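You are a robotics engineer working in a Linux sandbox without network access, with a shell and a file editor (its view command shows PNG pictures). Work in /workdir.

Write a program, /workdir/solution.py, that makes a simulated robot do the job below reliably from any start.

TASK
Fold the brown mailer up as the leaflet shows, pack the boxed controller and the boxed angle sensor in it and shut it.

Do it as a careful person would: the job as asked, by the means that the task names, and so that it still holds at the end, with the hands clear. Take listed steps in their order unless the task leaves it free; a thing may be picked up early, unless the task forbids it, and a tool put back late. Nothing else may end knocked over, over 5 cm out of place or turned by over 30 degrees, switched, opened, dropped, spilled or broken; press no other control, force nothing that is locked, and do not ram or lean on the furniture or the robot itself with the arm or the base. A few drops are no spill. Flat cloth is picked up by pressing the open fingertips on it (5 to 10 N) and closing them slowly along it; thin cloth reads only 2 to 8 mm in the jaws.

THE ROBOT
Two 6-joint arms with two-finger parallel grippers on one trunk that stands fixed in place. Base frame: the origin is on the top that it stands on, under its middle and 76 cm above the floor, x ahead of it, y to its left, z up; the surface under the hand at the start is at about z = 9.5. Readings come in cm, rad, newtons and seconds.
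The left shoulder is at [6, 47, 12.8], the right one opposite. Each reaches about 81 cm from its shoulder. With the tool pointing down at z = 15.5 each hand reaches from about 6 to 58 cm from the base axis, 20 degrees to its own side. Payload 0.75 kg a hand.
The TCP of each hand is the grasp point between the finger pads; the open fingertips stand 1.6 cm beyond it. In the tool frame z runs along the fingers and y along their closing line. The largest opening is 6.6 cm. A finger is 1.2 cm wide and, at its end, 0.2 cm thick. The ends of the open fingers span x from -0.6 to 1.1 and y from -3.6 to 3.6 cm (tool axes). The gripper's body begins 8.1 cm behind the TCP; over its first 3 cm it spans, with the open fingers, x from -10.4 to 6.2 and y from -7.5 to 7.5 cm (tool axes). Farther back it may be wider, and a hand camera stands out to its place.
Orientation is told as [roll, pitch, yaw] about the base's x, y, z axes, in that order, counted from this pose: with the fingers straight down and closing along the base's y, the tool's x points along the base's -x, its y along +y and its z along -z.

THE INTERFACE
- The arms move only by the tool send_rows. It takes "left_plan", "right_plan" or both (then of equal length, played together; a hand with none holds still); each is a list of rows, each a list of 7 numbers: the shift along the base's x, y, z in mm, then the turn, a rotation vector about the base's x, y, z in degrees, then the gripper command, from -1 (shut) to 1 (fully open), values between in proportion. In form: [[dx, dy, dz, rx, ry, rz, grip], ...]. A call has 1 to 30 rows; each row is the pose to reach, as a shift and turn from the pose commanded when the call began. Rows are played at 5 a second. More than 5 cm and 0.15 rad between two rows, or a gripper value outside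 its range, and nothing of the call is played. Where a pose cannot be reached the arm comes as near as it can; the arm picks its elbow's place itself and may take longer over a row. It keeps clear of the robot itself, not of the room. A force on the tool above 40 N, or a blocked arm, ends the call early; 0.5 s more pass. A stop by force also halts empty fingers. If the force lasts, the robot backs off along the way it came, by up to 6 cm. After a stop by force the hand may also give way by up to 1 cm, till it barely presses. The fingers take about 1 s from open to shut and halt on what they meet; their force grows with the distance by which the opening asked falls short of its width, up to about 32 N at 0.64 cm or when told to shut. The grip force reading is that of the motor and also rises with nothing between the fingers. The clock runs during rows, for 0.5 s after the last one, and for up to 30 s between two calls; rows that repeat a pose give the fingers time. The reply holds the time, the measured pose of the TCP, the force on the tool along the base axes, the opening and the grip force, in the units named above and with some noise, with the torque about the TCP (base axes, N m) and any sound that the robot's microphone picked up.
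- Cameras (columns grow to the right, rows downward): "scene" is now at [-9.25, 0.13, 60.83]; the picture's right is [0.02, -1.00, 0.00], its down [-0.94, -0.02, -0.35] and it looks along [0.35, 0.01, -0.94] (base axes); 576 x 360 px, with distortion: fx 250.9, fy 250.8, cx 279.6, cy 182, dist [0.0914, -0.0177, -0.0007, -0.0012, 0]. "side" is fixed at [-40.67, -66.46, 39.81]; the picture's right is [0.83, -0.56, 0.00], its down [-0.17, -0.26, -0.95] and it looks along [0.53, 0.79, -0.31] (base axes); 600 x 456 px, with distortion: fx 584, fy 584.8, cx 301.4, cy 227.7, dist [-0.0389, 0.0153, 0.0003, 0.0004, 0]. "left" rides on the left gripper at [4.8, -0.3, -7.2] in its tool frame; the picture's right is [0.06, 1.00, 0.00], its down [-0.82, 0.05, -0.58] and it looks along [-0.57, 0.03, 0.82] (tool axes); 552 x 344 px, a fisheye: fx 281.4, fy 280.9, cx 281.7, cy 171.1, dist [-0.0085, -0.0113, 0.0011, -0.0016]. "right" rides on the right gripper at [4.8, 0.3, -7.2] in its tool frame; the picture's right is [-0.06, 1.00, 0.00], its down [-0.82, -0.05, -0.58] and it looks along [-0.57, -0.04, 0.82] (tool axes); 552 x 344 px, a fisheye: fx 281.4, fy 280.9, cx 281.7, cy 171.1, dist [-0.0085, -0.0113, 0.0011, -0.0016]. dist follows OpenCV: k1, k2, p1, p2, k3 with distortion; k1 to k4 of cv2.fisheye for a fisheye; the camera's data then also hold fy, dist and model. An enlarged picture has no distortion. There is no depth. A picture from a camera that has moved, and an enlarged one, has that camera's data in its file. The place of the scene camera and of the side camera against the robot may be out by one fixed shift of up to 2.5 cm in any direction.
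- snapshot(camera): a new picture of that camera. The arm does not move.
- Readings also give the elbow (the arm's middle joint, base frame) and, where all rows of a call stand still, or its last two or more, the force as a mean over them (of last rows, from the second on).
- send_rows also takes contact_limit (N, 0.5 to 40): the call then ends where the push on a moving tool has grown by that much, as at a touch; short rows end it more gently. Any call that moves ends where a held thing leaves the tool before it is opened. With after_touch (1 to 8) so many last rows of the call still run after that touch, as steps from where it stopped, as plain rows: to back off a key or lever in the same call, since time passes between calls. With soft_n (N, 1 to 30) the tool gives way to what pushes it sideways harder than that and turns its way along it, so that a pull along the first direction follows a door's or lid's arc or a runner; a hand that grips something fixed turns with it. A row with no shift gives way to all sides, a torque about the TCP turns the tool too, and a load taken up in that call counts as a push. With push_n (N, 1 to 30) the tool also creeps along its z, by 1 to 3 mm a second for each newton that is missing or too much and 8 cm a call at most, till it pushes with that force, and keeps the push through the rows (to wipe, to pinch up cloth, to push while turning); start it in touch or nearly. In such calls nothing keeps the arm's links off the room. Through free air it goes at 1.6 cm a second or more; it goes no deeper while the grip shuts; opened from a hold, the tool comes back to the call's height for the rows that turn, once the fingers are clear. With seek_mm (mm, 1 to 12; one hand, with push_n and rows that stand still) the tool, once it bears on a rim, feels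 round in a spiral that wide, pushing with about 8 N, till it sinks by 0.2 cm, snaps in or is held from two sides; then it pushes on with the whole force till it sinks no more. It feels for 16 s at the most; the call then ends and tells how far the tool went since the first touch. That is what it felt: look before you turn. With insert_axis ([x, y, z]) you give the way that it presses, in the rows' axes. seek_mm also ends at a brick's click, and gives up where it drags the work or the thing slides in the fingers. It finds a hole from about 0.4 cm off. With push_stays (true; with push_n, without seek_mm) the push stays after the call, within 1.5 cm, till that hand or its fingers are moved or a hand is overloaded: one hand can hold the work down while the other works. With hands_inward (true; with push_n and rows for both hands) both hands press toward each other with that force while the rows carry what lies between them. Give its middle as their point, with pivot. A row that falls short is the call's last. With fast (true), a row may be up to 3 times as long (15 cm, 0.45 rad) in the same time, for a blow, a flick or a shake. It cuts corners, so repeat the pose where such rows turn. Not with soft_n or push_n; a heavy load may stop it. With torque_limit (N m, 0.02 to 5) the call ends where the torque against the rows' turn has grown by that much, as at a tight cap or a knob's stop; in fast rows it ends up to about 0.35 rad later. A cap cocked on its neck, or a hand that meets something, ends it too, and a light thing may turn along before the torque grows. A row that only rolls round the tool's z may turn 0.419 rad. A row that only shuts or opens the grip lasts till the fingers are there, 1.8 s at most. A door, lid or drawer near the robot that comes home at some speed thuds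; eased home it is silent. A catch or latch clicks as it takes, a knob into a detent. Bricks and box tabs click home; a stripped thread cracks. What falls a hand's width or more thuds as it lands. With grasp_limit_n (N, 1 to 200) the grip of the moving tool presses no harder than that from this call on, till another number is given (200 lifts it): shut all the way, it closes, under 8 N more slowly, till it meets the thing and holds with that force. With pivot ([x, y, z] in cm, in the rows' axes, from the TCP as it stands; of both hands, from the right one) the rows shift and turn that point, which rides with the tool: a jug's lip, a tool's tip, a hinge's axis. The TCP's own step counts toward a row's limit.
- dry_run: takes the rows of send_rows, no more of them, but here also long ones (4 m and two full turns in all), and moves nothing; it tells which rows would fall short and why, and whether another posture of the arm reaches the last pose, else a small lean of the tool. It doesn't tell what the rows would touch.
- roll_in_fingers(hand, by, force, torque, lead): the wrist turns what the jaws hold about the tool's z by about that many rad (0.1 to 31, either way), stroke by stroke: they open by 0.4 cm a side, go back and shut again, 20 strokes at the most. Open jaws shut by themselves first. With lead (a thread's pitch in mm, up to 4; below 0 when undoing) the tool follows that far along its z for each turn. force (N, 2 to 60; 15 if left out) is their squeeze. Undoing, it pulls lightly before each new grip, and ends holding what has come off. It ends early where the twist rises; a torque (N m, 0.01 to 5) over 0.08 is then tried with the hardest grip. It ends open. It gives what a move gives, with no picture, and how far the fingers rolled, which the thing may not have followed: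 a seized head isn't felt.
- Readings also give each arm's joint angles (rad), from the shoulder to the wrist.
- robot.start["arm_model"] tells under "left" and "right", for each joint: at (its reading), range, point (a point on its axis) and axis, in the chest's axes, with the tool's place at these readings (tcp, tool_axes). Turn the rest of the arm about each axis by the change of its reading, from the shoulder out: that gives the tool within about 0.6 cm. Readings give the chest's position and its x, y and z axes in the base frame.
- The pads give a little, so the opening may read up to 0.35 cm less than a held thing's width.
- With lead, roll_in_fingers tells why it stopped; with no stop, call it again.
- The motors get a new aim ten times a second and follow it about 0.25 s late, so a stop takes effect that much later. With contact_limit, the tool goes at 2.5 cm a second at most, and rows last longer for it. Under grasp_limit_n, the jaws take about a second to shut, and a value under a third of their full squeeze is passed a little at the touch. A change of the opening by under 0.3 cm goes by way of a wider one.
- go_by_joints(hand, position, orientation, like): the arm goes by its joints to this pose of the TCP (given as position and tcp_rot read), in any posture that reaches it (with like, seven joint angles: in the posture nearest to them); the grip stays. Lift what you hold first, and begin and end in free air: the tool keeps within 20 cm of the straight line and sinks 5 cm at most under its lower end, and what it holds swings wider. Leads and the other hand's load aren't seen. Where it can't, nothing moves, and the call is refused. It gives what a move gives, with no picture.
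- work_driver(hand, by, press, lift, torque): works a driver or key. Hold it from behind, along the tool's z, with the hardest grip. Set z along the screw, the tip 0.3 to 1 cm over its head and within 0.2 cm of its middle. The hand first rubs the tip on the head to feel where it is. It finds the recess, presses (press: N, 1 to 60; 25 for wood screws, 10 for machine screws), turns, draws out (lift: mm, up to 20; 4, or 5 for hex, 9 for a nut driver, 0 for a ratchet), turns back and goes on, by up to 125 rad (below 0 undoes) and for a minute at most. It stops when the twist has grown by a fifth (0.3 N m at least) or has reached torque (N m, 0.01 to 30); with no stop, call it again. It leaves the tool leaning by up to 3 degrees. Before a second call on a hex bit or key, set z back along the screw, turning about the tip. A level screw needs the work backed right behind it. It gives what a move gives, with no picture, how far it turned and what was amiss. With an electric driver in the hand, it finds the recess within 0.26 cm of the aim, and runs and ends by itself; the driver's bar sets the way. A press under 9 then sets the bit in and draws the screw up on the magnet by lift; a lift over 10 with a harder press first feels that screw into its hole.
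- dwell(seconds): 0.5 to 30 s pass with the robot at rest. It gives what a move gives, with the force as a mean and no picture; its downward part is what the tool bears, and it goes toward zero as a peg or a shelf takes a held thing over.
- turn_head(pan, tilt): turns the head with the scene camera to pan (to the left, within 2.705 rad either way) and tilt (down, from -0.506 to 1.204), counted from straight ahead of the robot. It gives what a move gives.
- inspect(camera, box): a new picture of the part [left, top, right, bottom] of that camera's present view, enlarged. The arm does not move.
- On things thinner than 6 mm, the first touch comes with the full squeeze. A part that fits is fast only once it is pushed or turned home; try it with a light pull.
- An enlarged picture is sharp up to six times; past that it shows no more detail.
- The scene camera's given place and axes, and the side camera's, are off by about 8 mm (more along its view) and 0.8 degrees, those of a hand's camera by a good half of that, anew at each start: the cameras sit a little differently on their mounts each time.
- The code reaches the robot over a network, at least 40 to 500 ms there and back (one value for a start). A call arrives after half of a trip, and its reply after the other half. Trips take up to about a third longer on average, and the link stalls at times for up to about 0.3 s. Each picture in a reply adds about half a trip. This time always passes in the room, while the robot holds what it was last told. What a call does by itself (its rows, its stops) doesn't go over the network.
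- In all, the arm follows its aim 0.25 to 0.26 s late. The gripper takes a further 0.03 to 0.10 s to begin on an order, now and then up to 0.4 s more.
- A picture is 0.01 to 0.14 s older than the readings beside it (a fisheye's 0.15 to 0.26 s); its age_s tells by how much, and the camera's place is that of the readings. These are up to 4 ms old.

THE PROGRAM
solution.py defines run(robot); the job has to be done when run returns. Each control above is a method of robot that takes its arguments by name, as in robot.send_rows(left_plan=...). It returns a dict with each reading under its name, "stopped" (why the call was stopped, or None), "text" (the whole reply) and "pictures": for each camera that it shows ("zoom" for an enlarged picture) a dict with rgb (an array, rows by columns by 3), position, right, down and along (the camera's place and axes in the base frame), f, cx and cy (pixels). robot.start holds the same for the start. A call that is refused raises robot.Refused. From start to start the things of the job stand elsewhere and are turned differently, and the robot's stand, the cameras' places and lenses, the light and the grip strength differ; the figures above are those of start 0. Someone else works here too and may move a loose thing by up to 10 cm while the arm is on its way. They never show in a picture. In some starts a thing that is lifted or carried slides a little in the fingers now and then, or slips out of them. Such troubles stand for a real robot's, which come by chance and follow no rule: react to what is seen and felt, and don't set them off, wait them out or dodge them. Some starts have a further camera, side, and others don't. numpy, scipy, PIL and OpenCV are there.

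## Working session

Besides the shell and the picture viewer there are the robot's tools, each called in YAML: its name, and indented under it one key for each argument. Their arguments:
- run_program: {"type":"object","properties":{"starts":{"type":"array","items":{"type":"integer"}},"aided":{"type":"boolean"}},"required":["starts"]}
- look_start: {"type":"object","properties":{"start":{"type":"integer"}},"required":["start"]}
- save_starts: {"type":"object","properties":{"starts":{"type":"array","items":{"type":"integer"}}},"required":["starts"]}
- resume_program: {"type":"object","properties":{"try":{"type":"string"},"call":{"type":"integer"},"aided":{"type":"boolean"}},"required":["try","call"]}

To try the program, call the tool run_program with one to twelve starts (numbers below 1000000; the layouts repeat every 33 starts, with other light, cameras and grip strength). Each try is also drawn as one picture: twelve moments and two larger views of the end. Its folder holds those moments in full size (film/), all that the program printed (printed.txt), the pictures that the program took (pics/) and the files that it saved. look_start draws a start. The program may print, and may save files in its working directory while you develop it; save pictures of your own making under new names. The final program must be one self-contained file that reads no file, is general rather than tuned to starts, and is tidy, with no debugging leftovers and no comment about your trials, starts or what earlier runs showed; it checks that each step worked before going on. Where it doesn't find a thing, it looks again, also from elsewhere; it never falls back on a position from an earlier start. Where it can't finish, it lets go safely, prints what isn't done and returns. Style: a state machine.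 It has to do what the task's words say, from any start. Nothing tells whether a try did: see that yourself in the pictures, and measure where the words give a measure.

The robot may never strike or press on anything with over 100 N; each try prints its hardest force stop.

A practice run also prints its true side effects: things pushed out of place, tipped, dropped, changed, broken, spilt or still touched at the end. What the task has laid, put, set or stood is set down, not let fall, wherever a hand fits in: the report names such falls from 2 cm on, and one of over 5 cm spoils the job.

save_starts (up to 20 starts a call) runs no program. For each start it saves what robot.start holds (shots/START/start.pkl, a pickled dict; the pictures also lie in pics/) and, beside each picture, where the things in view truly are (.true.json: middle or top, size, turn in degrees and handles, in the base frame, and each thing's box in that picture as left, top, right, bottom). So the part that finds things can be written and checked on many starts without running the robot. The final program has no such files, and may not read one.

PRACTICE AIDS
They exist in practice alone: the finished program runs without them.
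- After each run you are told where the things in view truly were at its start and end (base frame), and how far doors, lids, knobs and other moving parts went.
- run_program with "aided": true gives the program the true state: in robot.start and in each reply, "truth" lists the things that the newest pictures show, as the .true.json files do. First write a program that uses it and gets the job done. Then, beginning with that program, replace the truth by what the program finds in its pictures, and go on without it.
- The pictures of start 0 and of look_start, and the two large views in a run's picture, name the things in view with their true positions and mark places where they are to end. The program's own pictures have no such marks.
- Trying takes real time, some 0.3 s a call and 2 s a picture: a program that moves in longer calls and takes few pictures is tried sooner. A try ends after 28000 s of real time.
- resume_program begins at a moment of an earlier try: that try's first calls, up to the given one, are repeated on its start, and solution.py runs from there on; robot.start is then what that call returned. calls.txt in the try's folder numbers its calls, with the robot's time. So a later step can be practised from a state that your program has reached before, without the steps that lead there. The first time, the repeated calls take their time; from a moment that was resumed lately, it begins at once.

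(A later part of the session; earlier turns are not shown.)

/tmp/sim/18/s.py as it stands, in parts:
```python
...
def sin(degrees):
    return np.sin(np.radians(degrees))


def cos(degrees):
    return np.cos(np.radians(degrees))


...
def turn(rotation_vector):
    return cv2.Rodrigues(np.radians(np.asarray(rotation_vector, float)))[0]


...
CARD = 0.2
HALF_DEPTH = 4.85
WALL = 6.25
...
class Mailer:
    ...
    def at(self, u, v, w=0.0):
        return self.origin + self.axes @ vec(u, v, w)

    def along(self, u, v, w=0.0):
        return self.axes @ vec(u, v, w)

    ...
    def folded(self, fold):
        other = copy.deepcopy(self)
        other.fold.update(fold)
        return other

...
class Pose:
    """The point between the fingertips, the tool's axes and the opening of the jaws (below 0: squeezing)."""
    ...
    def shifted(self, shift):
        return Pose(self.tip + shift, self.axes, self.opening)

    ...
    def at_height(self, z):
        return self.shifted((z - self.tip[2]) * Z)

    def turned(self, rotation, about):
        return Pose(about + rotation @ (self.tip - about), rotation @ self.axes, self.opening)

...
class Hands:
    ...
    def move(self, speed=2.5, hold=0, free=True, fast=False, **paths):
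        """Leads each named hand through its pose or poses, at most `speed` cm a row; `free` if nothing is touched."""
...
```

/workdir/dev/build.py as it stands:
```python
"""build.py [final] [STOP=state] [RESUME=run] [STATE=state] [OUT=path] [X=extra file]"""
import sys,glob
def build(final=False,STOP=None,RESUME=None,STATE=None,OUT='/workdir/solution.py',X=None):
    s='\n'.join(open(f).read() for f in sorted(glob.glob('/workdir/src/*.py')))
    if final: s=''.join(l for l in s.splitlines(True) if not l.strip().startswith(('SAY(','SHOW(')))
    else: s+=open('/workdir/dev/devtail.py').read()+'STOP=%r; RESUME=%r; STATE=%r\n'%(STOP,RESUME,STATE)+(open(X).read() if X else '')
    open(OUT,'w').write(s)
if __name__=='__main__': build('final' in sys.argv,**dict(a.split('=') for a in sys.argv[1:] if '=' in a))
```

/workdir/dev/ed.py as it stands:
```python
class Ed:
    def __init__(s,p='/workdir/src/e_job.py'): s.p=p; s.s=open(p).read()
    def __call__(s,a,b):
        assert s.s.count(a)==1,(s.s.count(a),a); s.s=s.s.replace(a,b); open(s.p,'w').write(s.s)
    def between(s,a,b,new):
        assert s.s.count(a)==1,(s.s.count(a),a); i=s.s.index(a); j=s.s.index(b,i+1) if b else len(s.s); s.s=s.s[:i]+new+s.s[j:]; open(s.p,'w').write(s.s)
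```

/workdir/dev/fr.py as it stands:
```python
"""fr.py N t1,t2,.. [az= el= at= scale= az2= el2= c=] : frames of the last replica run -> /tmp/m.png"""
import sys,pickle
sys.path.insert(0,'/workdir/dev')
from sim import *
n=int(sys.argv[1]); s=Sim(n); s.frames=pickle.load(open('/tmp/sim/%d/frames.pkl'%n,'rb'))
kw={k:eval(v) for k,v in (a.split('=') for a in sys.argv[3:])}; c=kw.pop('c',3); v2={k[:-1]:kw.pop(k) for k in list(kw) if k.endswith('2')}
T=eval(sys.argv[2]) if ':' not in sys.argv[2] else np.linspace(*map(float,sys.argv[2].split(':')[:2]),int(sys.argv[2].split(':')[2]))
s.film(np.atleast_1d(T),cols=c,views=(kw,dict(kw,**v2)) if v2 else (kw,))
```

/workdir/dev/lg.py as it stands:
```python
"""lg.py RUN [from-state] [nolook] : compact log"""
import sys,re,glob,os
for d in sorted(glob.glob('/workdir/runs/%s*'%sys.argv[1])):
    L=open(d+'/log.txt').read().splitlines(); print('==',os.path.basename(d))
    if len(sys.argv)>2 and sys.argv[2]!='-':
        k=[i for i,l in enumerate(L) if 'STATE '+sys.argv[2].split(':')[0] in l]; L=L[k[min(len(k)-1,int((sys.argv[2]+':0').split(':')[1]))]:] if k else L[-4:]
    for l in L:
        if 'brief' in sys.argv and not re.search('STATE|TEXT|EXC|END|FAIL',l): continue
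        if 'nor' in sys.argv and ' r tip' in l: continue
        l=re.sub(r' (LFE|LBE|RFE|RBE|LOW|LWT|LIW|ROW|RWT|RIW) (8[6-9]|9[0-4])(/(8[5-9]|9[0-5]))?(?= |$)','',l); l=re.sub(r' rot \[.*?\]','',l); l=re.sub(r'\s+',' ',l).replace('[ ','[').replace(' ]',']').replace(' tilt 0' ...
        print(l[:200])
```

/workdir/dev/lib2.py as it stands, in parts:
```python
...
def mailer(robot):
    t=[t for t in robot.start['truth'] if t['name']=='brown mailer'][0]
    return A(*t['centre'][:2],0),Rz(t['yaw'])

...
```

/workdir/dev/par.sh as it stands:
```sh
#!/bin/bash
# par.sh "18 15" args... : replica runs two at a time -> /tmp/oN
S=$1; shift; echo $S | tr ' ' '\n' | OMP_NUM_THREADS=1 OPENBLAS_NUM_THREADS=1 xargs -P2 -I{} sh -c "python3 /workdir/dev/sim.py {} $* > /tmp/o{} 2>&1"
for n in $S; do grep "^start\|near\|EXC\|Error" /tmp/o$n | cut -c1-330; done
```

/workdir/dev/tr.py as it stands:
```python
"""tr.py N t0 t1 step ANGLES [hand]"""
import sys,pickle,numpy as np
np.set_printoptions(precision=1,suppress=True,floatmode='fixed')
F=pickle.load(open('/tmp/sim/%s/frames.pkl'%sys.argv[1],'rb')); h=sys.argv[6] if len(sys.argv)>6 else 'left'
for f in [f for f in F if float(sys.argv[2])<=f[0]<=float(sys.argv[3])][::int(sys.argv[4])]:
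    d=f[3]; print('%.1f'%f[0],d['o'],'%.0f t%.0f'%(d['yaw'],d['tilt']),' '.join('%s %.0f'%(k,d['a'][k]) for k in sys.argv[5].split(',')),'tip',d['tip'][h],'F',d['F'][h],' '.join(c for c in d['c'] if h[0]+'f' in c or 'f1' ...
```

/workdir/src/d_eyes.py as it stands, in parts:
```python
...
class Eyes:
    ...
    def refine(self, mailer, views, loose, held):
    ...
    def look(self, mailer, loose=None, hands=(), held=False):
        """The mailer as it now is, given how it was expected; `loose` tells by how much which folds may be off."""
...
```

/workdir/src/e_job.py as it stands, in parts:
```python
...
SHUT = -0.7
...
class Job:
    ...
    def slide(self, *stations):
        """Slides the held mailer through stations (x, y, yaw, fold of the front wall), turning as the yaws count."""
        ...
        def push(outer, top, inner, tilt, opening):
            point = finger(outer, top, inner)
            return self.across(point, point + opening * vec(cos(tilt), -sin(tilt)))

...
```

```bash
cd /workdir; python3 dev/lg.py 050_start6 fold_back nor | cut -c1-200; for s in 18 11; do echo == $s; python3 dev/lg.py 050_start$s fold_back nor | grep "crease\|PEEK\|TEXT\|EXC\|pressed\|END" | cut -c1-200; done
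```

```text
== 050_start6
119 #58 STATE fold_back
128 #63 look 358 0.92 at [9.85 22.24 0.1] yaw 89.7 err [0.05 0.34 0.] -0.3 FW 67/67
144 #69 look 229 0.93 at [10.1 22.53 0.1] yaw 88.7 err [-0. 0.33 0.] -0.3 FW 67/67 BW 138/136 L 8/9
150 #71 crease l tip [9.73 19.38 3.34] err [-0.18 -0.15 0.68] F [-5.2 6.9 20.4] w 0.03
151 #72 crease l tip [9.94 19.39 2.98] err [0.07 -0.36 0.83] F [-2.2 3. 19.6] w 0.03
152 #73 crease l tip [10.14 19.4 2.67] err [0.29 -0.57 1.02] F [0.7 2.5 23.] w 0.03
154 #74 crease l tip [10.29 19.41 2.28] err [0.48 -0.79 1.13] F [4.5 -2.1 19.5] w 0.03
166 #81 look 261 0.94 at [10.1 22.28 0.1] yaw 88.8 err [-0. 0.28 -0.] -0.2 FW 50 BW 90/91 LBE -29/-29 RBE -28/-29
166 #81 STATE turn_to_left_side
172 #84 look 273 0.93 at [10.1 22.27 0.1] yaw 88.8 err [0. 0.27 -0.] -0.2 FW 50/51 BW 91 LBE -29 RBE -28
178 #86 hold l tip [17.08 25.21 2.6] err [-0.03 0.09 0.01] F [3.1 0.3 8.3] w 0.19
191 #90 STATE hold_for_side
198 #95 look 360 0.89 at [8.92 15.75 0.1] yaw -13.1 err [0.02 0.45 -0.] -0.1 FW 65/67 BW 85/84 LBE -29 RBE -29/-29
206 #100 look 317 0.95 at [9.16 16.49 0.11] yaw -12.7 err [0.06 0.39 -0.09] -0.7 FW 86/84 BW 84/83 LBE -29 RBE -30/-28
206 #100 STATE fold_ears
218 #104 ear l tip [3.11 14.56 1.6] err [-0.22 0.05 -0.22] F [1.9 2.9 1.8] w 0.0
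220 #107 look 370 0.96 at [9.46 16.32 0.1] yaw -12.9 err [0.06 0.32 0.] 0.1 FW 85/84 BW 83/83 LFE 82/74 LBE -30/-29 RBE -29/-28
229 #109 ear l tip [4.9 20.61 1.55] err [-0.16 -0.02 -0.26] F [-2.4 -2.8 -1.8] w 0.0
232 #112 look 369 0.96 at [9.44 16.27 0.11] yaw -12.8 err [0.04 0.37 0.01] 0.2 FW 85/84 BW 82/83 LFE 82/67 LBE 82/76 RBE -29/-28
232 #112 STATE raise_side
249 #119 up l tip [4.58 17.3 13.3] err [0.07 0.11 -0.11] F [-2.5 -3.8 0.8] w 6.57
252 #122 look 465 0.88 at [9.55 16.23 0.1] yaw -13.2 err [0.05 0.33 0.] -0.2 FW 85/84 BW 78/79 LFE 82 LBE 82 LOW 44/38 LWT 0/9 RBE -27/-22
252 #122 STATE straighten_back
259 #125 look 163 0.51 at [9.51 16.08 0.1] yaw -12.2 err [0.01 0.18 0.] 0.8 FW 85/84 BW 89/90 LFE 82 LBE 82 LOW 43 LWT 0/9 RBE -25/-22
259 #127 look 162 0.50 at [9.5 16.08 0.1] yaw -12.2 err [0. 0.18 0.] 0.8 FW 85/84 BW 89/90 LFE 82 LBE 82 LOW 43 LWT 0/9 RBE -25/-22
259 #128 EXC <run_path>.Failed: the mailer is not to be made out in the pictures | 1275:run > 1140:straighten_back > 779:look > 755:look
== 18
155 #71 crease l tip [9.55 19.61 3.24] err [-0.4 -0.22 0.58] F [-7.7 7.4 19.4] w 0.01
156 #72 crease l tip [9.75 19.59 2.89] err [-0.16 -0.46 0.73] F [-3.7 6. 21.3] w 0.01
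157 #73 crease l tip [9.91 19.56 2.59] err [0.04 -0.71 0.94] F [-2.6 2.3 22.7] w 0.01
158 #74 crease l tip [10.01 19.57 2.33] err [0.16 -0.9 1.12] F [2.2 0.1 20.4] w 0.01
279 #130 TEXT ['stopped in row 7 (left hand): the force on the tool passed its limit at 46 N (the readings are from after the stop); the commanded pose is now the measured one']
279 #130 EXC <run_path>.Failed: the move was stopped: stopped in row 7 (left hand): the force on the tool passed its limit at 46 N (the readings are from after the stop); the commanded pose is now the
== 11
155 #63 crease l tip [10.6 19.95 3.17] err [-0.28 0.01 0.52] F [-5.7 6.3 18.2] w 0.01
156 #64 crease l tip [10.82 19.9 2.84] err [-0.02 -0.26 0.69] F [-3.1 5.6 19.2] w 0.01
158 #65 crease l tip [10.97 19.91 2.5] err [0.17 -0.47 0.84] F [-0.7 2.9 21.] w 0.01
159 #66 crease l tip [11.06 19.89 2.14] err [0.29 -0.65 0.83] F [1. -1.5 15.7] w 0.01
279 #122 EXC <run_path>.Failed: the mailer is not to be made out in the pictures | 1275:run > 1167:roll_side > 779:look > 755:look
```

```bash
cd /workdir && for s in 18 11; do python3 dev/lg.py 050_start$s fold_ears nor | cut -c1-200; done; cat dev/lk.py; python3 dev/lk.py 050_start6 125 
```

```text
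== 050_start18
211 #100 STATE fold_ears
224 #104 ear l tip [3.29 14.54 1.76] err [-0.03 -0.1 -0.04] F [1.7 4.4 1.4] w 0.01
226 #107 look 344 0.94 at [9.34 16.47 0.1] yaw -13.4 err [-0.76 -0.13 -0.] 0.6 FW 83/84 BW 83/82 LFE 82/76 LBE -25/-25 RBE -27/-25
236 #109 ear l tip [5.04 20.78 1.62] err [0.06 -0.04 -0.18] F [-3.1 -3.4 -2.3] w 0.01
238 #112 look 348 0.90 at [9.54 16.33 0.11] yaw -13.5 err [-0.76 -0.07 0.01] 0.5 FW 83/84 BW 78/78 LFE 82/76 LBE 79/78 RBE -27/-25
238 #112 STATE raise_side
256 #119 up l tip [4.58 17.3 13.1] err [-0.04 -0. -0.3] F [-2.7 -3.9 0.3] w 6.6
259 #122 look 435 0.89 at [9.57 16.34 0.09] yaw -14.0 err [-0.73 -0.06 -0.01] 1.0 FW 85/85 BW 77/78 LFE 82 LBE 79 LOW 42/41 RBE -26/-18
259 #122 STATE straighten_back
267 #125 look 281 0.92 at [9.51 16.36 0.11] yaw -13.5 err [-0.79 -0.14 0.01] 0.5 FW 85/85 BW 90/90 LFE 82 LBE 79 LOW 34 RBE -26/-18
267 #125 STATE roll_side
269 #127 look 207 0.71 at [9.47 16.39 0.1] yaw -12.8 err [-0.83 -0.11 0.] 1.2 FW 90/89 BW 89/90 LFE 82 LBE 79 LOW 25 LIW -6/1 RBE -26/-18
279 #130 TEXT ['stopped in row 7 (left hand): the force on the tool passed its limit at 46 N (the readings are from after the stop); the commanded pose is now the measured one']
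279 #130 EXC <run_path>.Failed: the move was stopped: stopped in row 7 (left hand): the force on the tool passed its limit at 46 N (the readings are from after the stop); the commanded pose is now the
== 050_start11
217 #92 STATE fold_ears
230 #96 ear l tip [3.4 14.61 1.8] err [-0.03 -0.05 -0.02] F [1.4 3. 0.9] w 0.0
233 #99 look 342 0.90 at [9.49 16.41 0.1] yaw -13.7 err [-0.61 0.21 -0.] 0.3 FW 81/84 BW 84/84 LFE 82/74 LBE -28/-28 RBE -30/-28
243 #101 ear l tip [5.17 20.76 1.67] err [0.02 -0.03 -0.12] F [-3.6 -2.9 -2.] w 0.0
246 #104 look 357 0.91 at [9.5 16.39 0.11] yaw -13.9 err [-0.6 0.19 0.01] 0.1 FW 80/84 BW 79/79 LFE 82/74 LBE 82/79 RBE -30/-28
246 #104 STATE raise_side
265 #111 up l tip [4.57 17.34 13.28] err [-0.02 -0.05 -0.13] F [-2.5 -3.1 -0.7] w 6.58
268 #114 look 466 0.91 at [9.44 16.41 0.09] yaw -14.1 err [-0.66 0.21 -0.01] -0.1 FW 84/85 BW 79/80 LFE 82 LBE 82 LOW 43/42 RBE -28/-21
268 #114 STATE straighten_back
276 #117 look 264 0.92 at [9.37 16.44 0.1] yaw -13.6 err [-0.73 0.14 0.] 0.4 FW 84/84 BW 92/92 LFE 82 LBE 82 LOW 34 RBE -26/-21
276 #117 STATE roll_side
279 #119 look 154 0.55 at [9.33 16.49 0.1] yaw -12.8 err [-0.77 0.09 0.] 1.2 FW 90/90 BW 91/91 LFE 82 LBE 82 LOW 28 LIW -4/1 RBE -26/-21
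279 #121 look 149 0.53 at [9.35 16.49 0.1] yaw -12.8 err [-0.75 0.09 0.] 1.2 FW 90/90 BW 91/91 LFE 82 LBE 82 LOW 29 RBE -26/-21
279 #122 EXC <run_path>.Failed: the mailer is not to be made out in the pictures | 1275:run > 1167:roll_side > 779:look > 755:look
"""lk.py DIR call [call...] [k=scale] [prior] : overlays of saved looks -> /tmp/m.png"""
import sys
exec(open('/workdir/dev/v.py').read())
def thaw(o):
    if isinstance(o,dict) and '__c' in o:
        x=object.__new__(globals()[o['__c']]); x.__dict__.update(thaw(o['d']))
        if o['__c']=='View':
            y=View(dict(position=x.position,right=x.axes[:,0],down=x.axes[:,1],along=x.axes[:,2],f=1,cx=0,cy=0,rgb=x.rgb)); x.layers=y.layers
        return x
    return {k:thaw(v) for k,v in o.items()} if isinstance(o,dict) else type(o)(thaw(v) for v in o) if isinstance(o,(list,tuple)) else o
def getlook(d,n):
    d=d if d.startswith('/') else '/tmp/sim/'+d if d.isdigit() else '/workdir/runs/'+d
    f=glob.glob(d+'/looks/%03d.pkl'%int(n))+glob.glob(d+'/looks_%03d.pkl'%int(n))+glob.glob(d+'/%03d.pkl'%int(n))
    return thaw(pickle.load(open(f[0],'rb')))
if __name__=='__main__':
    kw=dict(a.split('=') for a in sys.argv[2:] if '=' in a); ims=[]
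    for n in [a for a in sys.argv[2:] if a.isdigit()]:
        L=getlook(sys.argv[1],n)
        for v in L['views']:
            k=float(kw.get('w',460))/v.size[0]
            ims.append(cv2.resize(np.ascontiguousarray(v.rgb),None,fx=k,fy=k,interpolation=cv2.INTER_AREA) if 'raw' in sys.argv else overlay(L['prior' if 'prior' in sys.argv else 'found'],v,k,text=n))
    save(ims,min(len(ims),int(kw.get('c',2))))
```

View /tmp/m.png

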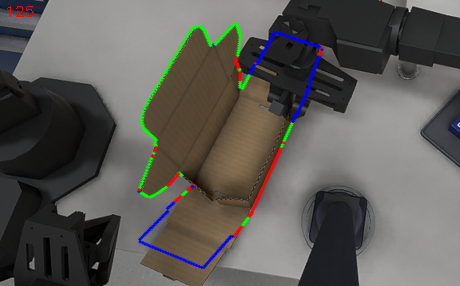

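```bash
cd /workdir && python3 - <<'EOF'
import sys; sys.path.insert(0,'/workdir/dev')
from ed import Ed
e=Ed()
e("self.slide((9, 16.2, -13, 86))","self.slide((9, 16.2, -13, 82))")
e("swing = np.interp(angle, (50, 130), (0, 20 if wall == 'back' else -3))","swing = np.interp(angle, (50, 130), (0, 22 if wall == 'back' else -10))")
e("for angle in np.linspace(rest - 15, 156, 13)])","for angle in np.linspace(rest - 15, 168 if wall == 'back' else 163, 13)])")
e("np.r_[15:96:8]","np.r_[15:104:8]")
e("self.look(loose={'back wall': 6, 'front wall': 5})","self.look(loose={'back wall': 6, 'left outer wall': 12})")
e.between("        if side == 'left':\n            hinge = self.mailer.at(0, -HALF_DEPTH)","        path += [push(92, 5, 5","""        first = max(6, self.mailer.fold[f'{side} outer wall'] - 16)
        start = push(first, 0, 0, 45, 0.3)
        self.hands.move(left=[start.shifted(self.mailer.along(s * 5.5 * cos(first), 0, 4.5 * sin(first))), start])
        self.hands.move(speed=1, free=False, left=[push(angle, 0, 0, 45, 0.3) for angle in np.linspace(first, 82, 6)[1:]])
        if side == 'left':
            upright = turn((self.mailer.fold['front wall'] - 91) * self.mailer.along(1, 0))
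            self.hands.move(speed=0.5, free=False, right=self.hands['right'].aim.turned(upright, self.mailer.at(0, -HALF_DEPTH, -1.1)))
""")
e("        path += [push(92, 5, 5","        path = [push(92, 5, 5")
e("""for part in ('outer wall', 'wall top', 'inner wall', 'front ear', 'back ear')})
""","""for part in ('outer wall', 'wall top', 'inner wall', 'front ear', 'back ear')})
        self.mailer = self.mailer.folded({'front wall': 87})
""")
d=Ed('/workdir/src/d_eyes.py')
d("""            found, agree, share = self.refine(mailer, views + [close], loose, held)
""","""            found, agree, share = self.refine(mailer, views + [close], loose, held)
            for name in (name for name in loose if loose[name] > 9 and share < 0.85):
                starts = [found.folded({name: mailer.fold[name] + k * loose[name]}) for k in (-1.5, 1.2)]
                found, agree, share = max([(found, agree, share)] + [self.refine(start, views + [close], loose, held) for start in starts],
                                          key=lambda result: result[2])
""")
EOF
dev/par.sh "18 6" resume=hold_for_side:0 stop=turn_to_pack; grep -A28 fold_ears /tmp/o18 | head -28| cut -c1-200
```

```text
start 18 t 326 peak 26 {'name': 'brown mailer', 'centre': [9.5, 10.7, 0.1], 'yaw': 151.1, 'tilt': 0} FW 82 BW 84 RFE 88 RBE 89 ROW 88 RWT 85 RIW 84 LFE 88 LBE 89 LOW 88 LWT 86 LIW 84 LLWi 2 {'left', 'right'}
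  near left lid wing/left rail 0.4 @159-160
  near postclamp/left d405 1.1 @207-208
  near post/left d405 1.5 @217-224
  near right lid wing/left rail 0.6 @279-279
start 6 t 228 peak 45 {'name': 'brown mailer', 'centre': [9.4, 16.7, 1.0], 'yaw': -12.7, 'tilt': 11} FW 82 BW 89 L 23 RBE -30 LFE 89 LBE 89 LOW 89 LWT 96 LIW 84 LLWi 70 {'left'}
  near left lid wing/left rail 0.1 @157-159; -0.0 @204-206
  near left lid wing/left d405 0.4 @166-167
  near left lid wing/left eye -0.0 @205-211; -0.1 @228-228
  near postclamp/left d405 1.5 @206-207
228 #137 EXC Failed: the move was stopped: force | 1278:run > 1210:turn_to_right_side > 890:take_hold > 600:move > 628:play
147 #88 STATE fold_ears
160 #92   ear l tip [ 3.2  14.11  1.67] err [-0.07  0.2  -0.13] rot [0.25 0.28 0.34] F [-1.6  1.7 -0.1] w 0.01
163 #95   look 388 0.98 at [ 9.07 16.28  0.11] yaw -13.1 err [ 0.07 -0.02  0.01] -0.1 tilt 0 FW 81/80 BW 84/84 LFE 82/82 LBE -17/-16 RBE -17/-16
170 #97   ear l tip [ 4.95 21.1   1.75] err [-0.15 -0.03 -0.06] rot [-0.08  0.24 -0.13] F [-2.4 -0.8 -0.8] w 0.0
173 #100   look 407 0.96 at [ 9.2  16.25  0.11] yaw -13.2 err [ 0.   -0.05  0.01] -0.1 tilt 0 FW 81/80 BW 84/85 LFE 82/82 LBE 82/80 RBE -17/-16
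173 #100 STATE raise_side
188 #107   up l tip [ 5.42 17.01 13.  ] err [-0.33  0.16 -0.18] rot [0.3  0.7  0.05] F [-2.5  0.7  0. ] w 6.61
188 #107   up r tip [13.94  9.39  3.75] err [0.36 0.25 1.03] rot [ 1.05 -0.01 -0.65] F [-0.1 -0.5 -0.1] w 0.2
191 #110   look 515 0.98 at [ 9.31 16.06  0.11] yaw -13.3 err [ 0.01 -0.04  0.01] 0.0 tilt 0 FW 81/81 BW 85/85 LFE 82/82 LBE 82/80 LOW 45/42 RBE -16/-16
191 #110 STATE straighten_back
197 #113   look 324 0.98 at [ 9.27 16.16  0.1 ] yaw -13.2 err [ 0.07 -0.04  0.  ] 0.0 tilt 0 FW 81/80 BW 85/85 LFE 82/82 LBE 82/80 LOW 44/42 RBE -16/-16
197 #113 STATE roll_side
209 #118 TEXT ['a click']
209 #118   squeezed l tip [ 1.51 17.8   2.83] err [ 0.11  0.01 -0.1 ] rot [ 0.06 -0.24 -0.04] F [-0.1  0.1 -5.7] w 0.76
209 #118   squeezed r tip [14.1  10.12  3.86] err [0.38 0.33 1.03] rot [ 1.53  0.75 -0.69] F [-0.3 -0.6  0.1] w 0.2
209 #120   PEEK squeezed ([9.2, 16.2, 0.4], -13.6, 2) FW 91 BW 86 RBE -16 LFE 90 LBE 90 LOW 91 LWT 92 LIW 89
210 #121   dragged l tip [ 1.47 18.15  1.62] err [-0.04 -0.31  0.19] rot [-0.7   0.04  0.08] F [-0.8 -3.1  7.6] w 0.82
210 #123   PEEK dragged ([9.2, 16.3, 0.1], -13.9, 0) FW 90 BW 86 RBE -16 LFE 90 LBE 90 LOW 91 LWT 93 LIW 88
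210 #123 STATE lock_side
216 #126   pressed l tip [ 1.25 17.04  6.47] err [ 0.   -0.13  0.37] rot [-0.4   0.11  0.09] F [ 0.1 -1.8 17.5] w 0.19
217 #127   pressed l tip [ 1.22 16.95  6.43] err [-0.02 -0.23  0.58] rot [-0.66  0.22  0.16] F [ 0.7 -0.3 25.5] w 0.19
225 #134   look 263 1.00 at [ 9.  16.   0.1] yaw -12.8 err [-0. -0.  0.] -0.0 tilt 0 FW 87/82 BW 85/85 LFE 90/88 LBE 90/89 LOW 90/88 LWT 90/86 LIW 90/84 RBE -16/-16
225 #134 STATE turn_to_right_side
227 #137   look 239 1.00 at [ 9.02 15.99  0.1 ] yaw -12.8 err [ 0.02 -0.01  0.  ] 0.0 tilt 0 FW 87/82 BW 85/85 LFE 90/88 LBE 90/89 LOW 90/88 LWT 90/86 LIW 90/84 RBE -16/-16
231 #139   hold l tip [ 1.08 16.76  3.36] err [ 0.   -0.    0.01] rot [-0.01 -0.02 -0.02] F [-0.4  0.1  0.1] w 0.81
244 #143 STATE hold_for_side
252 #148   look 266 1.00 at [10.86 10.2   0.1 ] yaw 152.3 err [0.06 0.   0.  ] -0.1 tilt 0 FW 82/82 BW 85/84 LFE 90/88 LBE 90/89 LOW 89/88 LWT 90/86 LIW 90/84 RBE -16/-16
255 #150   hold r tip [19.02  8.23  3.36] err [ 0.14 -0.02  0.  ] rot [ 0.   -0.01 -0.27] F [ 0.7 -0.4  0.1] w 0.81
```

```bash
cd /workdir && python3 - <<'EOF'
import sys; sys.path.insert(0,'/workdir/dev')
from ed import Ed
e=Ed()
e("self.slide((9, 16.2, -13, 82))","self.slide((9, 16.9, -12, 82))")
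e("v, lean = (-0.2, 10) if","v, lean = (-1.0, 11) if")
e("(-10.5, 3.2, 11)","(-10.5, 3.6, 11)")
e("top = held.at_height(CARD / 2 + WALL + 0.1).shifted(self.mailer.along(0, -1))","top = held.at_height(CARD / 2 + WALL + 0.1).shifted(self.mailer.along(0, -0.6))")
EOF
dev/par.sh "18 6" resume=hold_for_side:0 stop=turn_to_pack; python3 dev/build.py STOP=turn_to_pack
```

```text
start 18 t 326 peak 26 {'name': 'brown mailer', 'centre': [9.5, 10.5, 0.1], 'yaw': 150.6, 'tilt': 0} FW 82 BW 84 RFE 88 RBE 89 ROW 88 RWT 85 RIW 84 LFE 88 LBE 89 LOW 88 LWT 86 LIW 84 {'right', 'left'}
  near left lid wing/left rail 0.4 @159-160
  near tuck flap/right rail 0.1 @167-167
  near postclamp/left d405 0.6 @206-211
  near post/left d405 1.4 @217-223
  near right lid wing/left rail 0.6 @279-279
start 6 t 228 peak 41 {'name': 'brown mailer', 'centre': [9.3, 17.6, 1.2], 'yaw': -11.4, 'tilt': 13} FW 82 BW 89 L 22 RBE -30 LFE 89 LBE 89 LOW 90 LWT 96 LIW 84 LLWi 72 {'left'}
  near left lid wing/left rail 0.1 @157-159; 0.0 @205-206
  near left lid wing/left d405 0.4 @166-167
  near left lid wing/left eye -0.1 @205-211; -0.1 @228-228
  near postclamp/left d405 1.1 @206-210
228 #137 EXC Failed: the move was stopped: force | 1278:run > 1210:turn_to_right_side > 890:take_hold > 600:move > 628:play
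```

```bash
cd /workdir && python3 dev/tr.py 6 196 208 4 BW,L,LLWi,LBE,LOW left | cut -c1-170; python3 dev/fr.py 6 203,204.5,205.5,207 az=-100 el=55 at=3,18,10 scale=7 c=4
```

```text
196.1 [10.7 16.8  0.1] -14 t0 BW 92 L 0 LLWi 2 LBE 87 LOW 39 tip [-21.2   0.6   7.6] F [0.0 0.0 0.0] LBE/LOW
196.9 [10.7 16.9  0.1] -14 t0 BW 92 L 0 LLWi 2 LBE 87 LOW 39 tip [-18.6  -1.0   3.9] F [0.0 0.0 0.0] LBE/LOW
198.0 [10.7 16.9  0.1] -14 t0 BW 92 L 0 LLWi 2 LBE 87 LOW 42 tip [-17.0  -1.0   5.2] F [-0.1 -0.0 -0.1] LBE/LOW LIW/lf1
198.8 [10.6 16.9  0.1] -14 t0 BW 92 L 0 LLWi 2 LBE 88 LOW 53 tip [-15.2  -1.0   7.3] F [-0.4 -0.2  0.1] LBE/LOW LIW/lf1
199.6 [10.6 16.9  0.1] -14 t0 BW 93 L 0 LLWi 2 LBE 88 LOW 64 tip [-12.9  -1.0   8.9] F [-0.5  0.1 -0.2] LBE/LOW LFE/LOW LIW/lf1 floor/LBE
200.4 [11.0 16.9  0.2] -15 t1 BW 90 L -0 LLWi 8 LBE 87 LOW 62 tip [-12.4  -0.9   9.1] F [-13.2  -0.1   1.1] LFE/LOW LIW/lf1 LLWi/LIW
201.8 [11.0 16.8  0.2] -15 t1 BW 74 L -2 LLWi 47 LBE 84 LOW 76 tip [-11.0  -0.9   9.6] F [-4.6 -0.3 -0.7] LBE/LOW LFE/LOW LIW/lf1 LLWi/LIW
202.6 [11.0 16.9  0.2] -15 t2 BW 70 L -2 LLWi 94 LBE 90 LOW 91 tip [-8.6 -0.9  9.1] F [-5.6  0.2  3.7] LBE/LOW LFE/LOW LIW/lf1 LLWi/LIW floor/LFE
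203.4 [11.0 16.8  0.2] -15 t1 BW 83 L 0 LLWi 67 LBE 90 LOW 91 tip [-6.8 -1.0  6.1] F [-2.1  1.9  3.0] FW/LWT LBE/LOW LFE/LOW LIW/lf1
204.5 [10.9 16.8  0.1] -15 t0 BW 91 L 0 LLWi 64 LBE 90 LOW 91 tip [-6.5 -1.2  4.5] F [-1.6 -0.6  3.6] BW/LIW BW/LWT FW/LIW FW/LWT LBE/LOW LFE/LOW LIW/lf1
205.3 [10.9 16.8  0.1] -15 t0 BW 90 L 0 LLWi 83 LBE 89 LOW 89 tip [-6.4 -1.2  3.2] F [-0.9 -0.0  3.5] FW/LIW FW/LWT LBE/LOW LBE/LWT LFE/LOW LFE/LWT LIW/lf1 LLWi/leye
206.1 [10.9 16.8  0.1] -15 t0 BW 90 L 3 LLWi 126 LBE 89 LOW 89 tip [-7.3 -1.2  1.7] F [-4.2 -0.2  6.5] FW/LIW FW/LWT LBE/LIW LBE/LOW LBE/LWT LFE/LIW LFE/LOW LFE/LWT LIW/l
206.9 [10.6 16.9  0.3] -15 t1 BW 88 L -2 LLWi 107 LBE 89 LOW 89 tip [-8.0 -1.1  2.1] F [-2.5  0.2 -6.7] FW/LIW FW/LWT LBE/LIW LBE/LOW LFE/LIW LFE/LOW LIW/lf1 LLWi/leye
```

View /tmp/m.png

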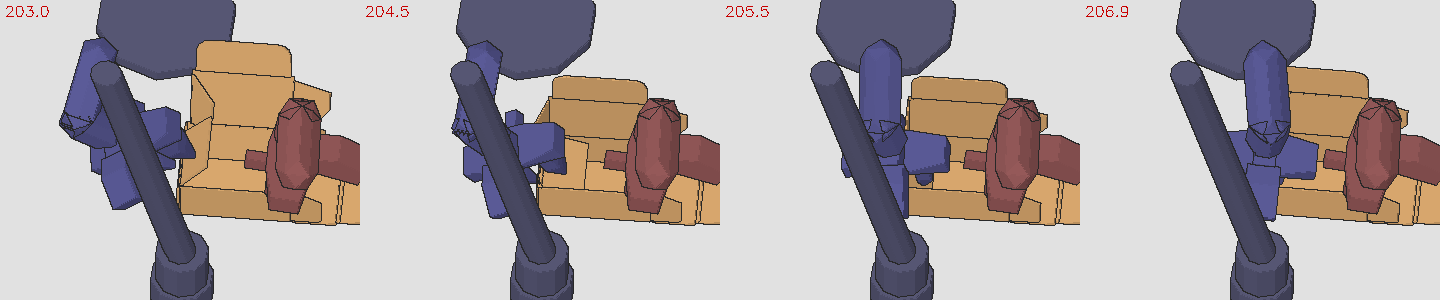

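```bash
cd /workdir && python3 - <<'EOF'
import sys; sys.path.insert(0,'/workdir/dev')
from ed import Ed
e=Ed()
e.between("        axes = self.hands['left'].aim.axes\n        path = [Pose(self.mailer.at(*point)","    def roll_side",'''        axes, v = self.hands['left'].aim.axes, 7.6

        def at(u, v, w):
            return Pose(self.mailer.at(u, v, w), axes, SHUT)

        if self.mailer.fold['back wall'] < 85:
            self.hands.move(speed=3, left=[at(-17, 0, 13), at(-16, 10.5, 13), at(-10.5, 10.5, 11)])
            for _ in range(5):
                self.hands.move(speed=0.8, free=False, left=[at(-10.5, v, 11), at(-10.5, 10.5, 11)])
                self.mailer = self.mailer.folded({'back wall': 85})
                angle = self.look(loose={'back wall': 6, 'left outer wall': 12}).fold['back wall']
                if angle > 85.5:
                    break
                v -= (87.5 - angle) / 3.3
            self.hands.move(speed=3, left=[at(-16, 10.5, 13), at(-19, 2, 13)])
        return 'roll_side'

''')
EOF
dev/par.sh "18 6" resume=hold_for_side:0 stop=turn_to_right_side; grep -A6 straighten /tmp/o6 /tmp/o18 | cut -c1-200; python3 dev/build.py STOP=turn_to_pack
```

```text
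start 18 t 238 peak 26 {'name': 'brown mailer', 'centre': [8.9, 16.7, 0.1], 'yaw': -11.7, 'tilt': 0} FW 82 BW 85 RBE -16 LFE 88 LBE 89 LOW 88 LWT 86 LIW 84 {'left'}
  near left lid wing/left rail 0.4 @159-160
  near tuck flap/right rail 0.1 @167-167
  near postclamp/left d405 0.7 @220-225
  near post/left d405 1.4 @230-237
start 6 t 218 peak 29 {'name': 'brown mailer', 'centre': [9.2, 17.4, 0.1], 'yaw': -12.1, 'tilt': 0} FW 82 BW 91 RBE -32 LFE 89 LBE 89 LOW 89 LWT 86 LIW 84 {'left'}
  near left lid wing/left rail 0.1 @157-159
  near left lid wing/left d405 0.4 @166-167
  near postclamp/left d405 1.1 @199-203
/tmp/o6:189 #109 STATE straighten_back
/tmp/o6-189 #109 STATE roll_side
/tmp/o6-202 #114 TEXT ['a click']
/tmp/o6-202 #114   squeezed l tip [ 2.54 18.09  2.83] err [-0.56  0.09 -0.12] rot [0.25 0.75 0.34] F [-3.8  1.1 -7.9] w 0.77
/tmp/o6-202 #114   squeezed r tip [15.26 10.74  3.83] err [1.38 0.11 0.92] rot [ 1.26  0.22 -1.64] F [-0.1  0.1 -0.1] w 0.21
/tmp/o6-202 #116   PEEK squeezed ([10.3, 16.9, 0.4], -14.4, 2) FW 91 BW 91 RBE -32 LFE 90 LBE 90 LOW 91 LWT 92 LIW 89
/tmp/o6-203 #117   dragged l tip [ 2.49 18.43  1.67] err [-0.68 -0.24  0.22] rot [-0.55  0.98  0.48] F [-4.4 -2.3  7.7] w 0.83
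--
/tmp/o18:191 #110 STATE straighten_back
/tmp/o18-195 #113   look 310 0.98 at [ 9.17 16.82  0.1 ] yaw -12.1 err [ 0.07 -0.08  0.  ] -0.0 tilt 0 FW 81/80 BW 84/85 LFE 82/82 LBE 82/80 LOW 44/42 LWT 0/5 RBE -17/-16
/tmp/o18-198 #115   look 311 0.98 at [ 9.16 16.85  0.1 ] yaw -12.1 err [ 0.06 -0.05  0.  ] -0.0 tilt 0 FW 81/80 BW 84/85 LFE 82/82 LBE 82/80 LOW 44/42 LWT 0/5 RBE -16/-16
/tmp/o18-201 #117   look 310 0.97 at [ 9.15 16.87  0.1 ] yaw -12.1 err [ 0.05 -0.03  0.  ] 0.0 tilt 0 FW 81/80 BW 84/85 LFE 82/82 LBE 82/80 LOW 44/42 LWT 0/5 RBE -17/-16
/tmp/o18-205 #119   look 311 0.97 at [ 9.14 16.89  0.1 ] yaw -12.0 err [ 0.04 -0.01  0.  ] -0.0 tilt 0 FW 81/80 BW 84/85 LFE 82/82 LBE 82/80 LOW 44/42 LWT 0/5 RBE -17/-16
/tmp/o18-209 #121   look 308 0.97 at [ 9.13 16.91  0.1 ] yaw -12.0 err [ 0.03 -0.09  0.  ] -0.0 tilt 0 FW 81/80 BW 84/85 LFE 82/82 LBE 82/80 LOW 44/42 LWT 0/5 RBE -17/-16
/tmp/o18-211 #122 STATE roll_side
```

run_program:
  starts: [6,18,11]
  aided: true

```text
start 6: the program ran to its end; ended at 424 s after 208 calls; force stops 0; side effects: none; picture: runs/051_start6/film.png
truly, at the start (base frame, cm): brown mailer middle [10.2, 20.3, 0.1], turned -81.0 degrees; boxed controller middle [19.2, -19.4, 1.4], turned -35.0 degrees; brown mailer inside top [10.6, 20.3, 0.3], turned -81.0 degrees; boxed angle sensor middle [14.2, -26.6, 1.4], turned -35.0 degrees; red crocodile clip middle [40.9, -7.8, 20.3], turned -85.0 degrees; red battery lead middle [34.3, -5.0, 12.0]; lead battery middle [44.3, -8.1, 14.9], turned -85.0 degrees; mailer leaflet middle [48.7, 32.6, 13.3], turned -86.0 degrees; red motor switch middle [28.8, -21.0, 11.8], turned to 12.0 degrees (shut -12.0, open 12.0); black battery lead middle [40.1, -22.7, 13.5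]; black switch box middle [28.8, -21.0, 10.5], turned -90.0 degrees; grey usb plug middle [47.6, -19.5, 11.7], turned 75.0 degrees; grey usb cable middle [49.0, -1.1, 4.1]; loose-ended white wire middle [40.4, -27.4, 12.0]; blue controller board middle [46.9, -24.5, 14.4], turned 57.0 degrees; thin red wire middle [42.2, -27.9, 11.8]
truly, at the end (base frame, cm): brown mailer middle [10.1, 10.4, 0.1], turned 151.0 degrees; boxed controller middle [19.2, -19.4, 1.4], turned -35.0 degrees; brown mailer inside top [9.9, 10.0, 0.3], turned 151.0 degrees; boxed angle sensor middle [14.2, -26.6, 1.4], turned -35.0 degrees; brown mailer tuck flap middle [7.1, 4.9, 18.6], turned to 0.6 degrees (shut 90.0, open 0.0); brown mailer left lid wing middle [15.7, 0.8, 11.1], turned to 1.3 degrees (shut 90.0, open 0.0); brown mailer right lid wing middle [-1.0, 10.0, 11.1], turned to 0.3 degrees (shut 90.0, open 0.0); brown mailer lid middle [7.4, 5.3, 11.1], turned to 0.1 degrees (shut 90.0, open 0.0); brown mailer right wall top middle [3.2, 14.2, 6.4], turned to 95.0 degrees (shut 90.0, open 0.0); red motor switch middle [28.8, -21.0, 11.8], turned to 12.0 degrees (shut -12.0, open 12.0); black switch box middle [28.8, -21.0, 10.5], turned -90.0 degrees; brown mailer right front ear middle [4.5, 16.7, 3.2], turned to 89.4 degrees (shut 90.0, open 0.0); brown mailer right inner wall middle [3.5, 14.0, 3.3], turned to 84.3 degrees (shut 90.0, open 0.0); brown mailer right outer wall middle [2.9, 14.3, 3.3], turned to 89.6 degrees (shut 90.0, open 0.0); brown mailer right back ear middle [1.7, 11.6, 3.3], turned to 89.4 degrees (shut 90.0, open 0.0); red battery lead middle [34.3, -5.0, 12.0]
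truly, parts that move: red motor switch turns from -12 (shut) to 12 (open) degrees: 12 at the start, 12 to 12 on the way, 12 at the end; brown mailer left lid wing turns from 90 (shut) to 0 (open) degrees: 0 at the start, 0 to 1.4 on the way, 1.3 at the end; brown mailer tuck flap turns from 90 (shut) to 0 (open) degrees: -0 at the start, -0 to 3.9 on the way, 0.6 at the end; brown mailer right inner wall turns from 90 (shut) to 0 (open) degrees: -0 at the start, -0 to 109.5 on the way, 84.3 at the end; brown mailer left back ear turns from 90 (shut) to 0 (open) degrees: 0 at the start, -54.8 to 157.9 on the way, 89.4 at the end; brown mailer back wall turns from 90 (shut) to 0 (open) degrees: -0 at the start, -0 to 158.7 on the way, 85.4 at the end; brown mailer lid turns from 90 (shut) to 0 (open) degrees: -0 at the start, -1.4 to 9.4 on the way, 0.1 at the end; brown mailer left outer wall turns from 90 (shut) to 0 (open) degrees: -0 at the start, -0 to 91.4 on the way, 89.5 at the end

start 18: the program ran to its end; ended at 440 s after 208 calls; force stops 0; side effects: none; picture: runs/051_start18/film.png
truly, at the start (base frame, cm): brown mailer middle [10.4, 21.0, 0.1], turned -68.0 degrees; boxed controller middle [8.6, -22.5, 1.4], turned -96.0 degrees; brown mailer inside top [10.8, 21.2, 0.3], turned -68.0 degrees; boxed angle sensor middle [-0.1, -21.6, 1.4], turned -96.0 degrees; red battery lead middle [34.3, -5.0, 12.0]; red crocodile clip middle [40.9, -7.8, 20.3], turned -85.0 degrees; lead battery middle [44.3, -8.1, 14.9], turned -85.0 degrees; brown mailer right inner wall middle [17.2, 4.3, 0.1], turned to -0.0 degrees (shut 90.0, open 0.0); red motor switch middle [28.8, -21.0, 11.8], turned to 12.0 degrees (shut -12.0, open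 12.0); brown mailer right wall top middle [15.9, 7.3, 0.1], turned to -0.0 degrees (shut 90.0, open 0.0); black switch box middle [28.8, -21.0, 10.5], turned -90.0 degrees; brown mailer right back ear middle [21.4, 14.7, 0.1], turned to 0.0 degrees (shut 90.0, open 0.0); brown mailer right lid wing middle [28.7, 18.1, 0.1], turned to 0.0 degrees (shut 90.0, open 0.0); grey usb cable middle [49.0, -1.1, 4.1]; brown mailer right outer wall middle [14.6, 10.5, 0.1], turned to -0.0 degrees (shut 90.0, open 0.0); black battery lead middle [40.1, -22.7, 13.5]
truly, at the end (base frame, cm): brown mailer middle [10.3, 10.8, 0.1], turned 150.0 degrees; boxed controller middle [8.6, -22.5, 1.4], turned -96.0 degrees; brown mailer inside top [10.1, 10.5, 0.3], turned 150.0 degrees; boxed angle sensor middle [-0.1, -21.6, 1.4], turned -96.0 degrees; brown mailer tuck flap middle [7.2, 5.5, 18.6], turned to 0.6 degrees (shut 90.0, open 0.0); brown mailer right lid wing middle [-0.8, 10.7, 11.1], turned to 0.1 degrees (shut 90.0, open 0.0); brown mailer left lid wing middle [15.7, 1.2, 11.1], turned to 1.0 degrees (shut 90.0, open 0.0); brown mailer lid middle [7.5, 5.9, 11.1], turned to -0.2 degrees (shut 90.0, open 0.0); brown mailer right wall top middle [3.4, 14.8, 6.4], turned to 95.0 degrees (shut 90.0, open 0.0); red motor switch middle [28.8, -21.0, 11.8], turned to 12.0 degrees (shut -12.0, open 12.0); brown mailer right front ear middle [4.8, 17.2, 3.1], turned to 89.4 degrees (shut 90.0, open 0.0); brown mailer right inner wall middle [3.7, 14.6, 3.3], turned to 84.3 degrees (shut 90.0, open 0.0); brown mailer right outer wall middle [3.2, 15.0, 3.3], turned to 89.6 degrees (shut 90.0, open 0.0); black switch box middle [28.8, -21.0, 10.5], turned -90.0 degrees; brown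 mailer right back ear middle [1.9, 12.2, 3.2], turned to 89.4 degrees (shut 90.0, open 0.0); brown mailer front wall middle [12.8, 15.1, 3.2], turned to 89.0 degrees (shut 90.0, open 0.0)
truly, parts that move: brown mailer right inner wall turns from 90 (shut) to 0 (open) degrees: -0 at the start, -0 to 108.3 on the way, 84.3 at the end; red motor switch turns from -12 (shut) to 12 (open) degrees: 12 at the start, 12 to 12 on the way, 12 at the end; brown mailer right wall top turns from 90 (shut) to 0 (open) degrees: -0 at the start, -0 to 95 on the way, 95 at the end; brown mailer right back ear turns from 90 (shut) to 0 (open) degrees: 0 at the start, -48.1 to 161.1 on the way, 89.4 at the end; brown mailer right lid wing turns from 90 (shut) to 0 (open) degrees: 0 at the start, 0 to 0.2 on the way, 0.1 at the end; brown mailer right outer wall turns from 90 (shut) to 0 (open) degrees: -0 at the start, -0 to 90.4 on the way, 89.6 at the end; brown mailer right front ear turns from 90 (shut) to 0 (open) degrees: -0 at the start, -0 to 160.6 on the way, 89.4 at the end; brown mailer back wall turns from 90 (shut) to 0 (open) degrees: -0 at the start, -0 to 156.9 on the way, 86 at the end

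start 11: the program ran to its end; ended at 461 s after 200 calls; force stops 0; side effects: none; picture: runs/051_start11/film.png
truly, at the start (base frame, cm): brown mailer middle [8.5, 23.3, 0.1], turned -108.0 degrees; boxed controller middle [13.6, -16.5, 1.4], turned -96.0 degrees; brown mailer inside top [8.9, 23.2, 0.3], turned -108.0 degrees; boxed angle sensor middle [5.0, -15.5, 1.4], turned -96.0 degrees; black sensor wire middle [46.6, -41.9, 15.7]; white sensor cable middle [36.1, -39.7, 11.2]; yellow motor wire middle [43.8, -37.4, 12.4]; white motor wire middle [43.4, -36.7, 12.9]; long rod middle [46.8, -42.4, 32.3], turned to 97.0 degrees (shut 0.0, open 97.0); motor rig middle [45.3, -26.4, 20.3], turned -90.0 degrees; black test lead middle [31.9, -34.3, 11.1]; wire-frame motor driver middle [42.6, -31.3, 11.4], turned -90.0 degrees; black crocodile clip middle [36.7, -29.5, 12.6], turned -90.0 degrees; black crocodile clip middle [39.6, -27.1, 13.3], turned -90.0 degrees; mailer leaflet middle [51.4, 42.0, 13.3], turned -93.0 degrees; yellow pointer middle [38.7, -24.0, 14.1], turned to 97.0 degrees (shut 0.0, open 140.0)
truly, at the end (base frame, cm): brown mailer middle [10.6, 10.6, 0.1], turned 151.0 degrees; boxed controller middle [13.6, -16.5, 1.4], turned -96.0 degrees; brown mailer inside top [10.4, 10.2, 0.3], turned 151.0 degrees; boxed angle sensor middle [5.0, -15.5, 1.4], turned -96.0 degrees; brown mailer tuck flap middle [7.6, 5.2, 18.6], turned to 0.7 degrees (shut 90.0, open 0.0); brown mailer right lid wing middle [-0.5, 10.2, 11.1], turned to 0.4 degrees (shut 90.0, open 0.0); brown mailer left lid wing middle [16.2, 1.1, 11.1], turned to 0.8 degrees (shut 90.0, open 0.0); red motor switch middle [28.8, -11.0,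 11.8], turned to 12.0 degrees (shut -12.0, open 12.0); brown mailer lid middle [7.9, 5.6, 11.1], turned to -0.3 degrees (shut 90.0, open 0.0); black switch box middle [28.8, -11.0, 10.5], turned -90.0 degrees; brown mailer right wall top middle [3.6, 14.4, 6.4], turned to 94.9 degrees (shut 90.0, open 0.0); brown mailer right front ear middle [5.0, 16.9, 3.2], turned to 89.4 degrees (shut 90.0, open 0.0); brown mailer right inner wall middle [3.9, 14.2, 3.3], turned to 84.4 degrees (shut 90.0, open 0.0); brown mailer right outer wall middle [3.4, 14.5, 3.3], turned to 89.6 degrees (shut 90.0, open 0.0); brown mailer front wall middle [13.0, 14.9, 3.2], turned to 87.8 degrees (shut 90.0, open 0.0); grey spares tray middle [9.5, -16.0, 0.5], turned -96.0 degrees
truly, parts that move: long rod turns from 0 (shut) to 97 (open) degrees: 97 at the start, 97 to 97 on the way, 97 at the end; yellow pointer turns from 0 (shut) to 140 (open) degrees: 97 at the start, 97 to 97 on the way, 97 at the end; red motor switch turns from -12 (shut) to 12 (open) degrees: 12 at the start, 12 to 12 on the way, 12 at the end; brown mailer left back ear turns from 90 (shut) to 0 (open) degrees: 0 at the start, -49.6 to 165 on the way, 89.4 at the end; brown mailer left outer wall turns from 90 (shut) to 0 (open) degrees: -0 at the start, -0 to 91.4 on the way, 89.5 at the end; brown mailer left lid wing turns from 90 (shut) to 0 (open) degrees: 0 at the start, 0 to 0.9 on the way, 0.8 at the end; brown mailer left wall top turns from 90 (shut) to 0 (open) degrees: -0 at the start, -0.5 to 95.7 on the way, 93.8 at the end; brown mailer back wall turns from 90 (shut) to 0 (open) degrees: -0 at the start, -0.1 to 157.4 on the way, 86.2 at the end
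```

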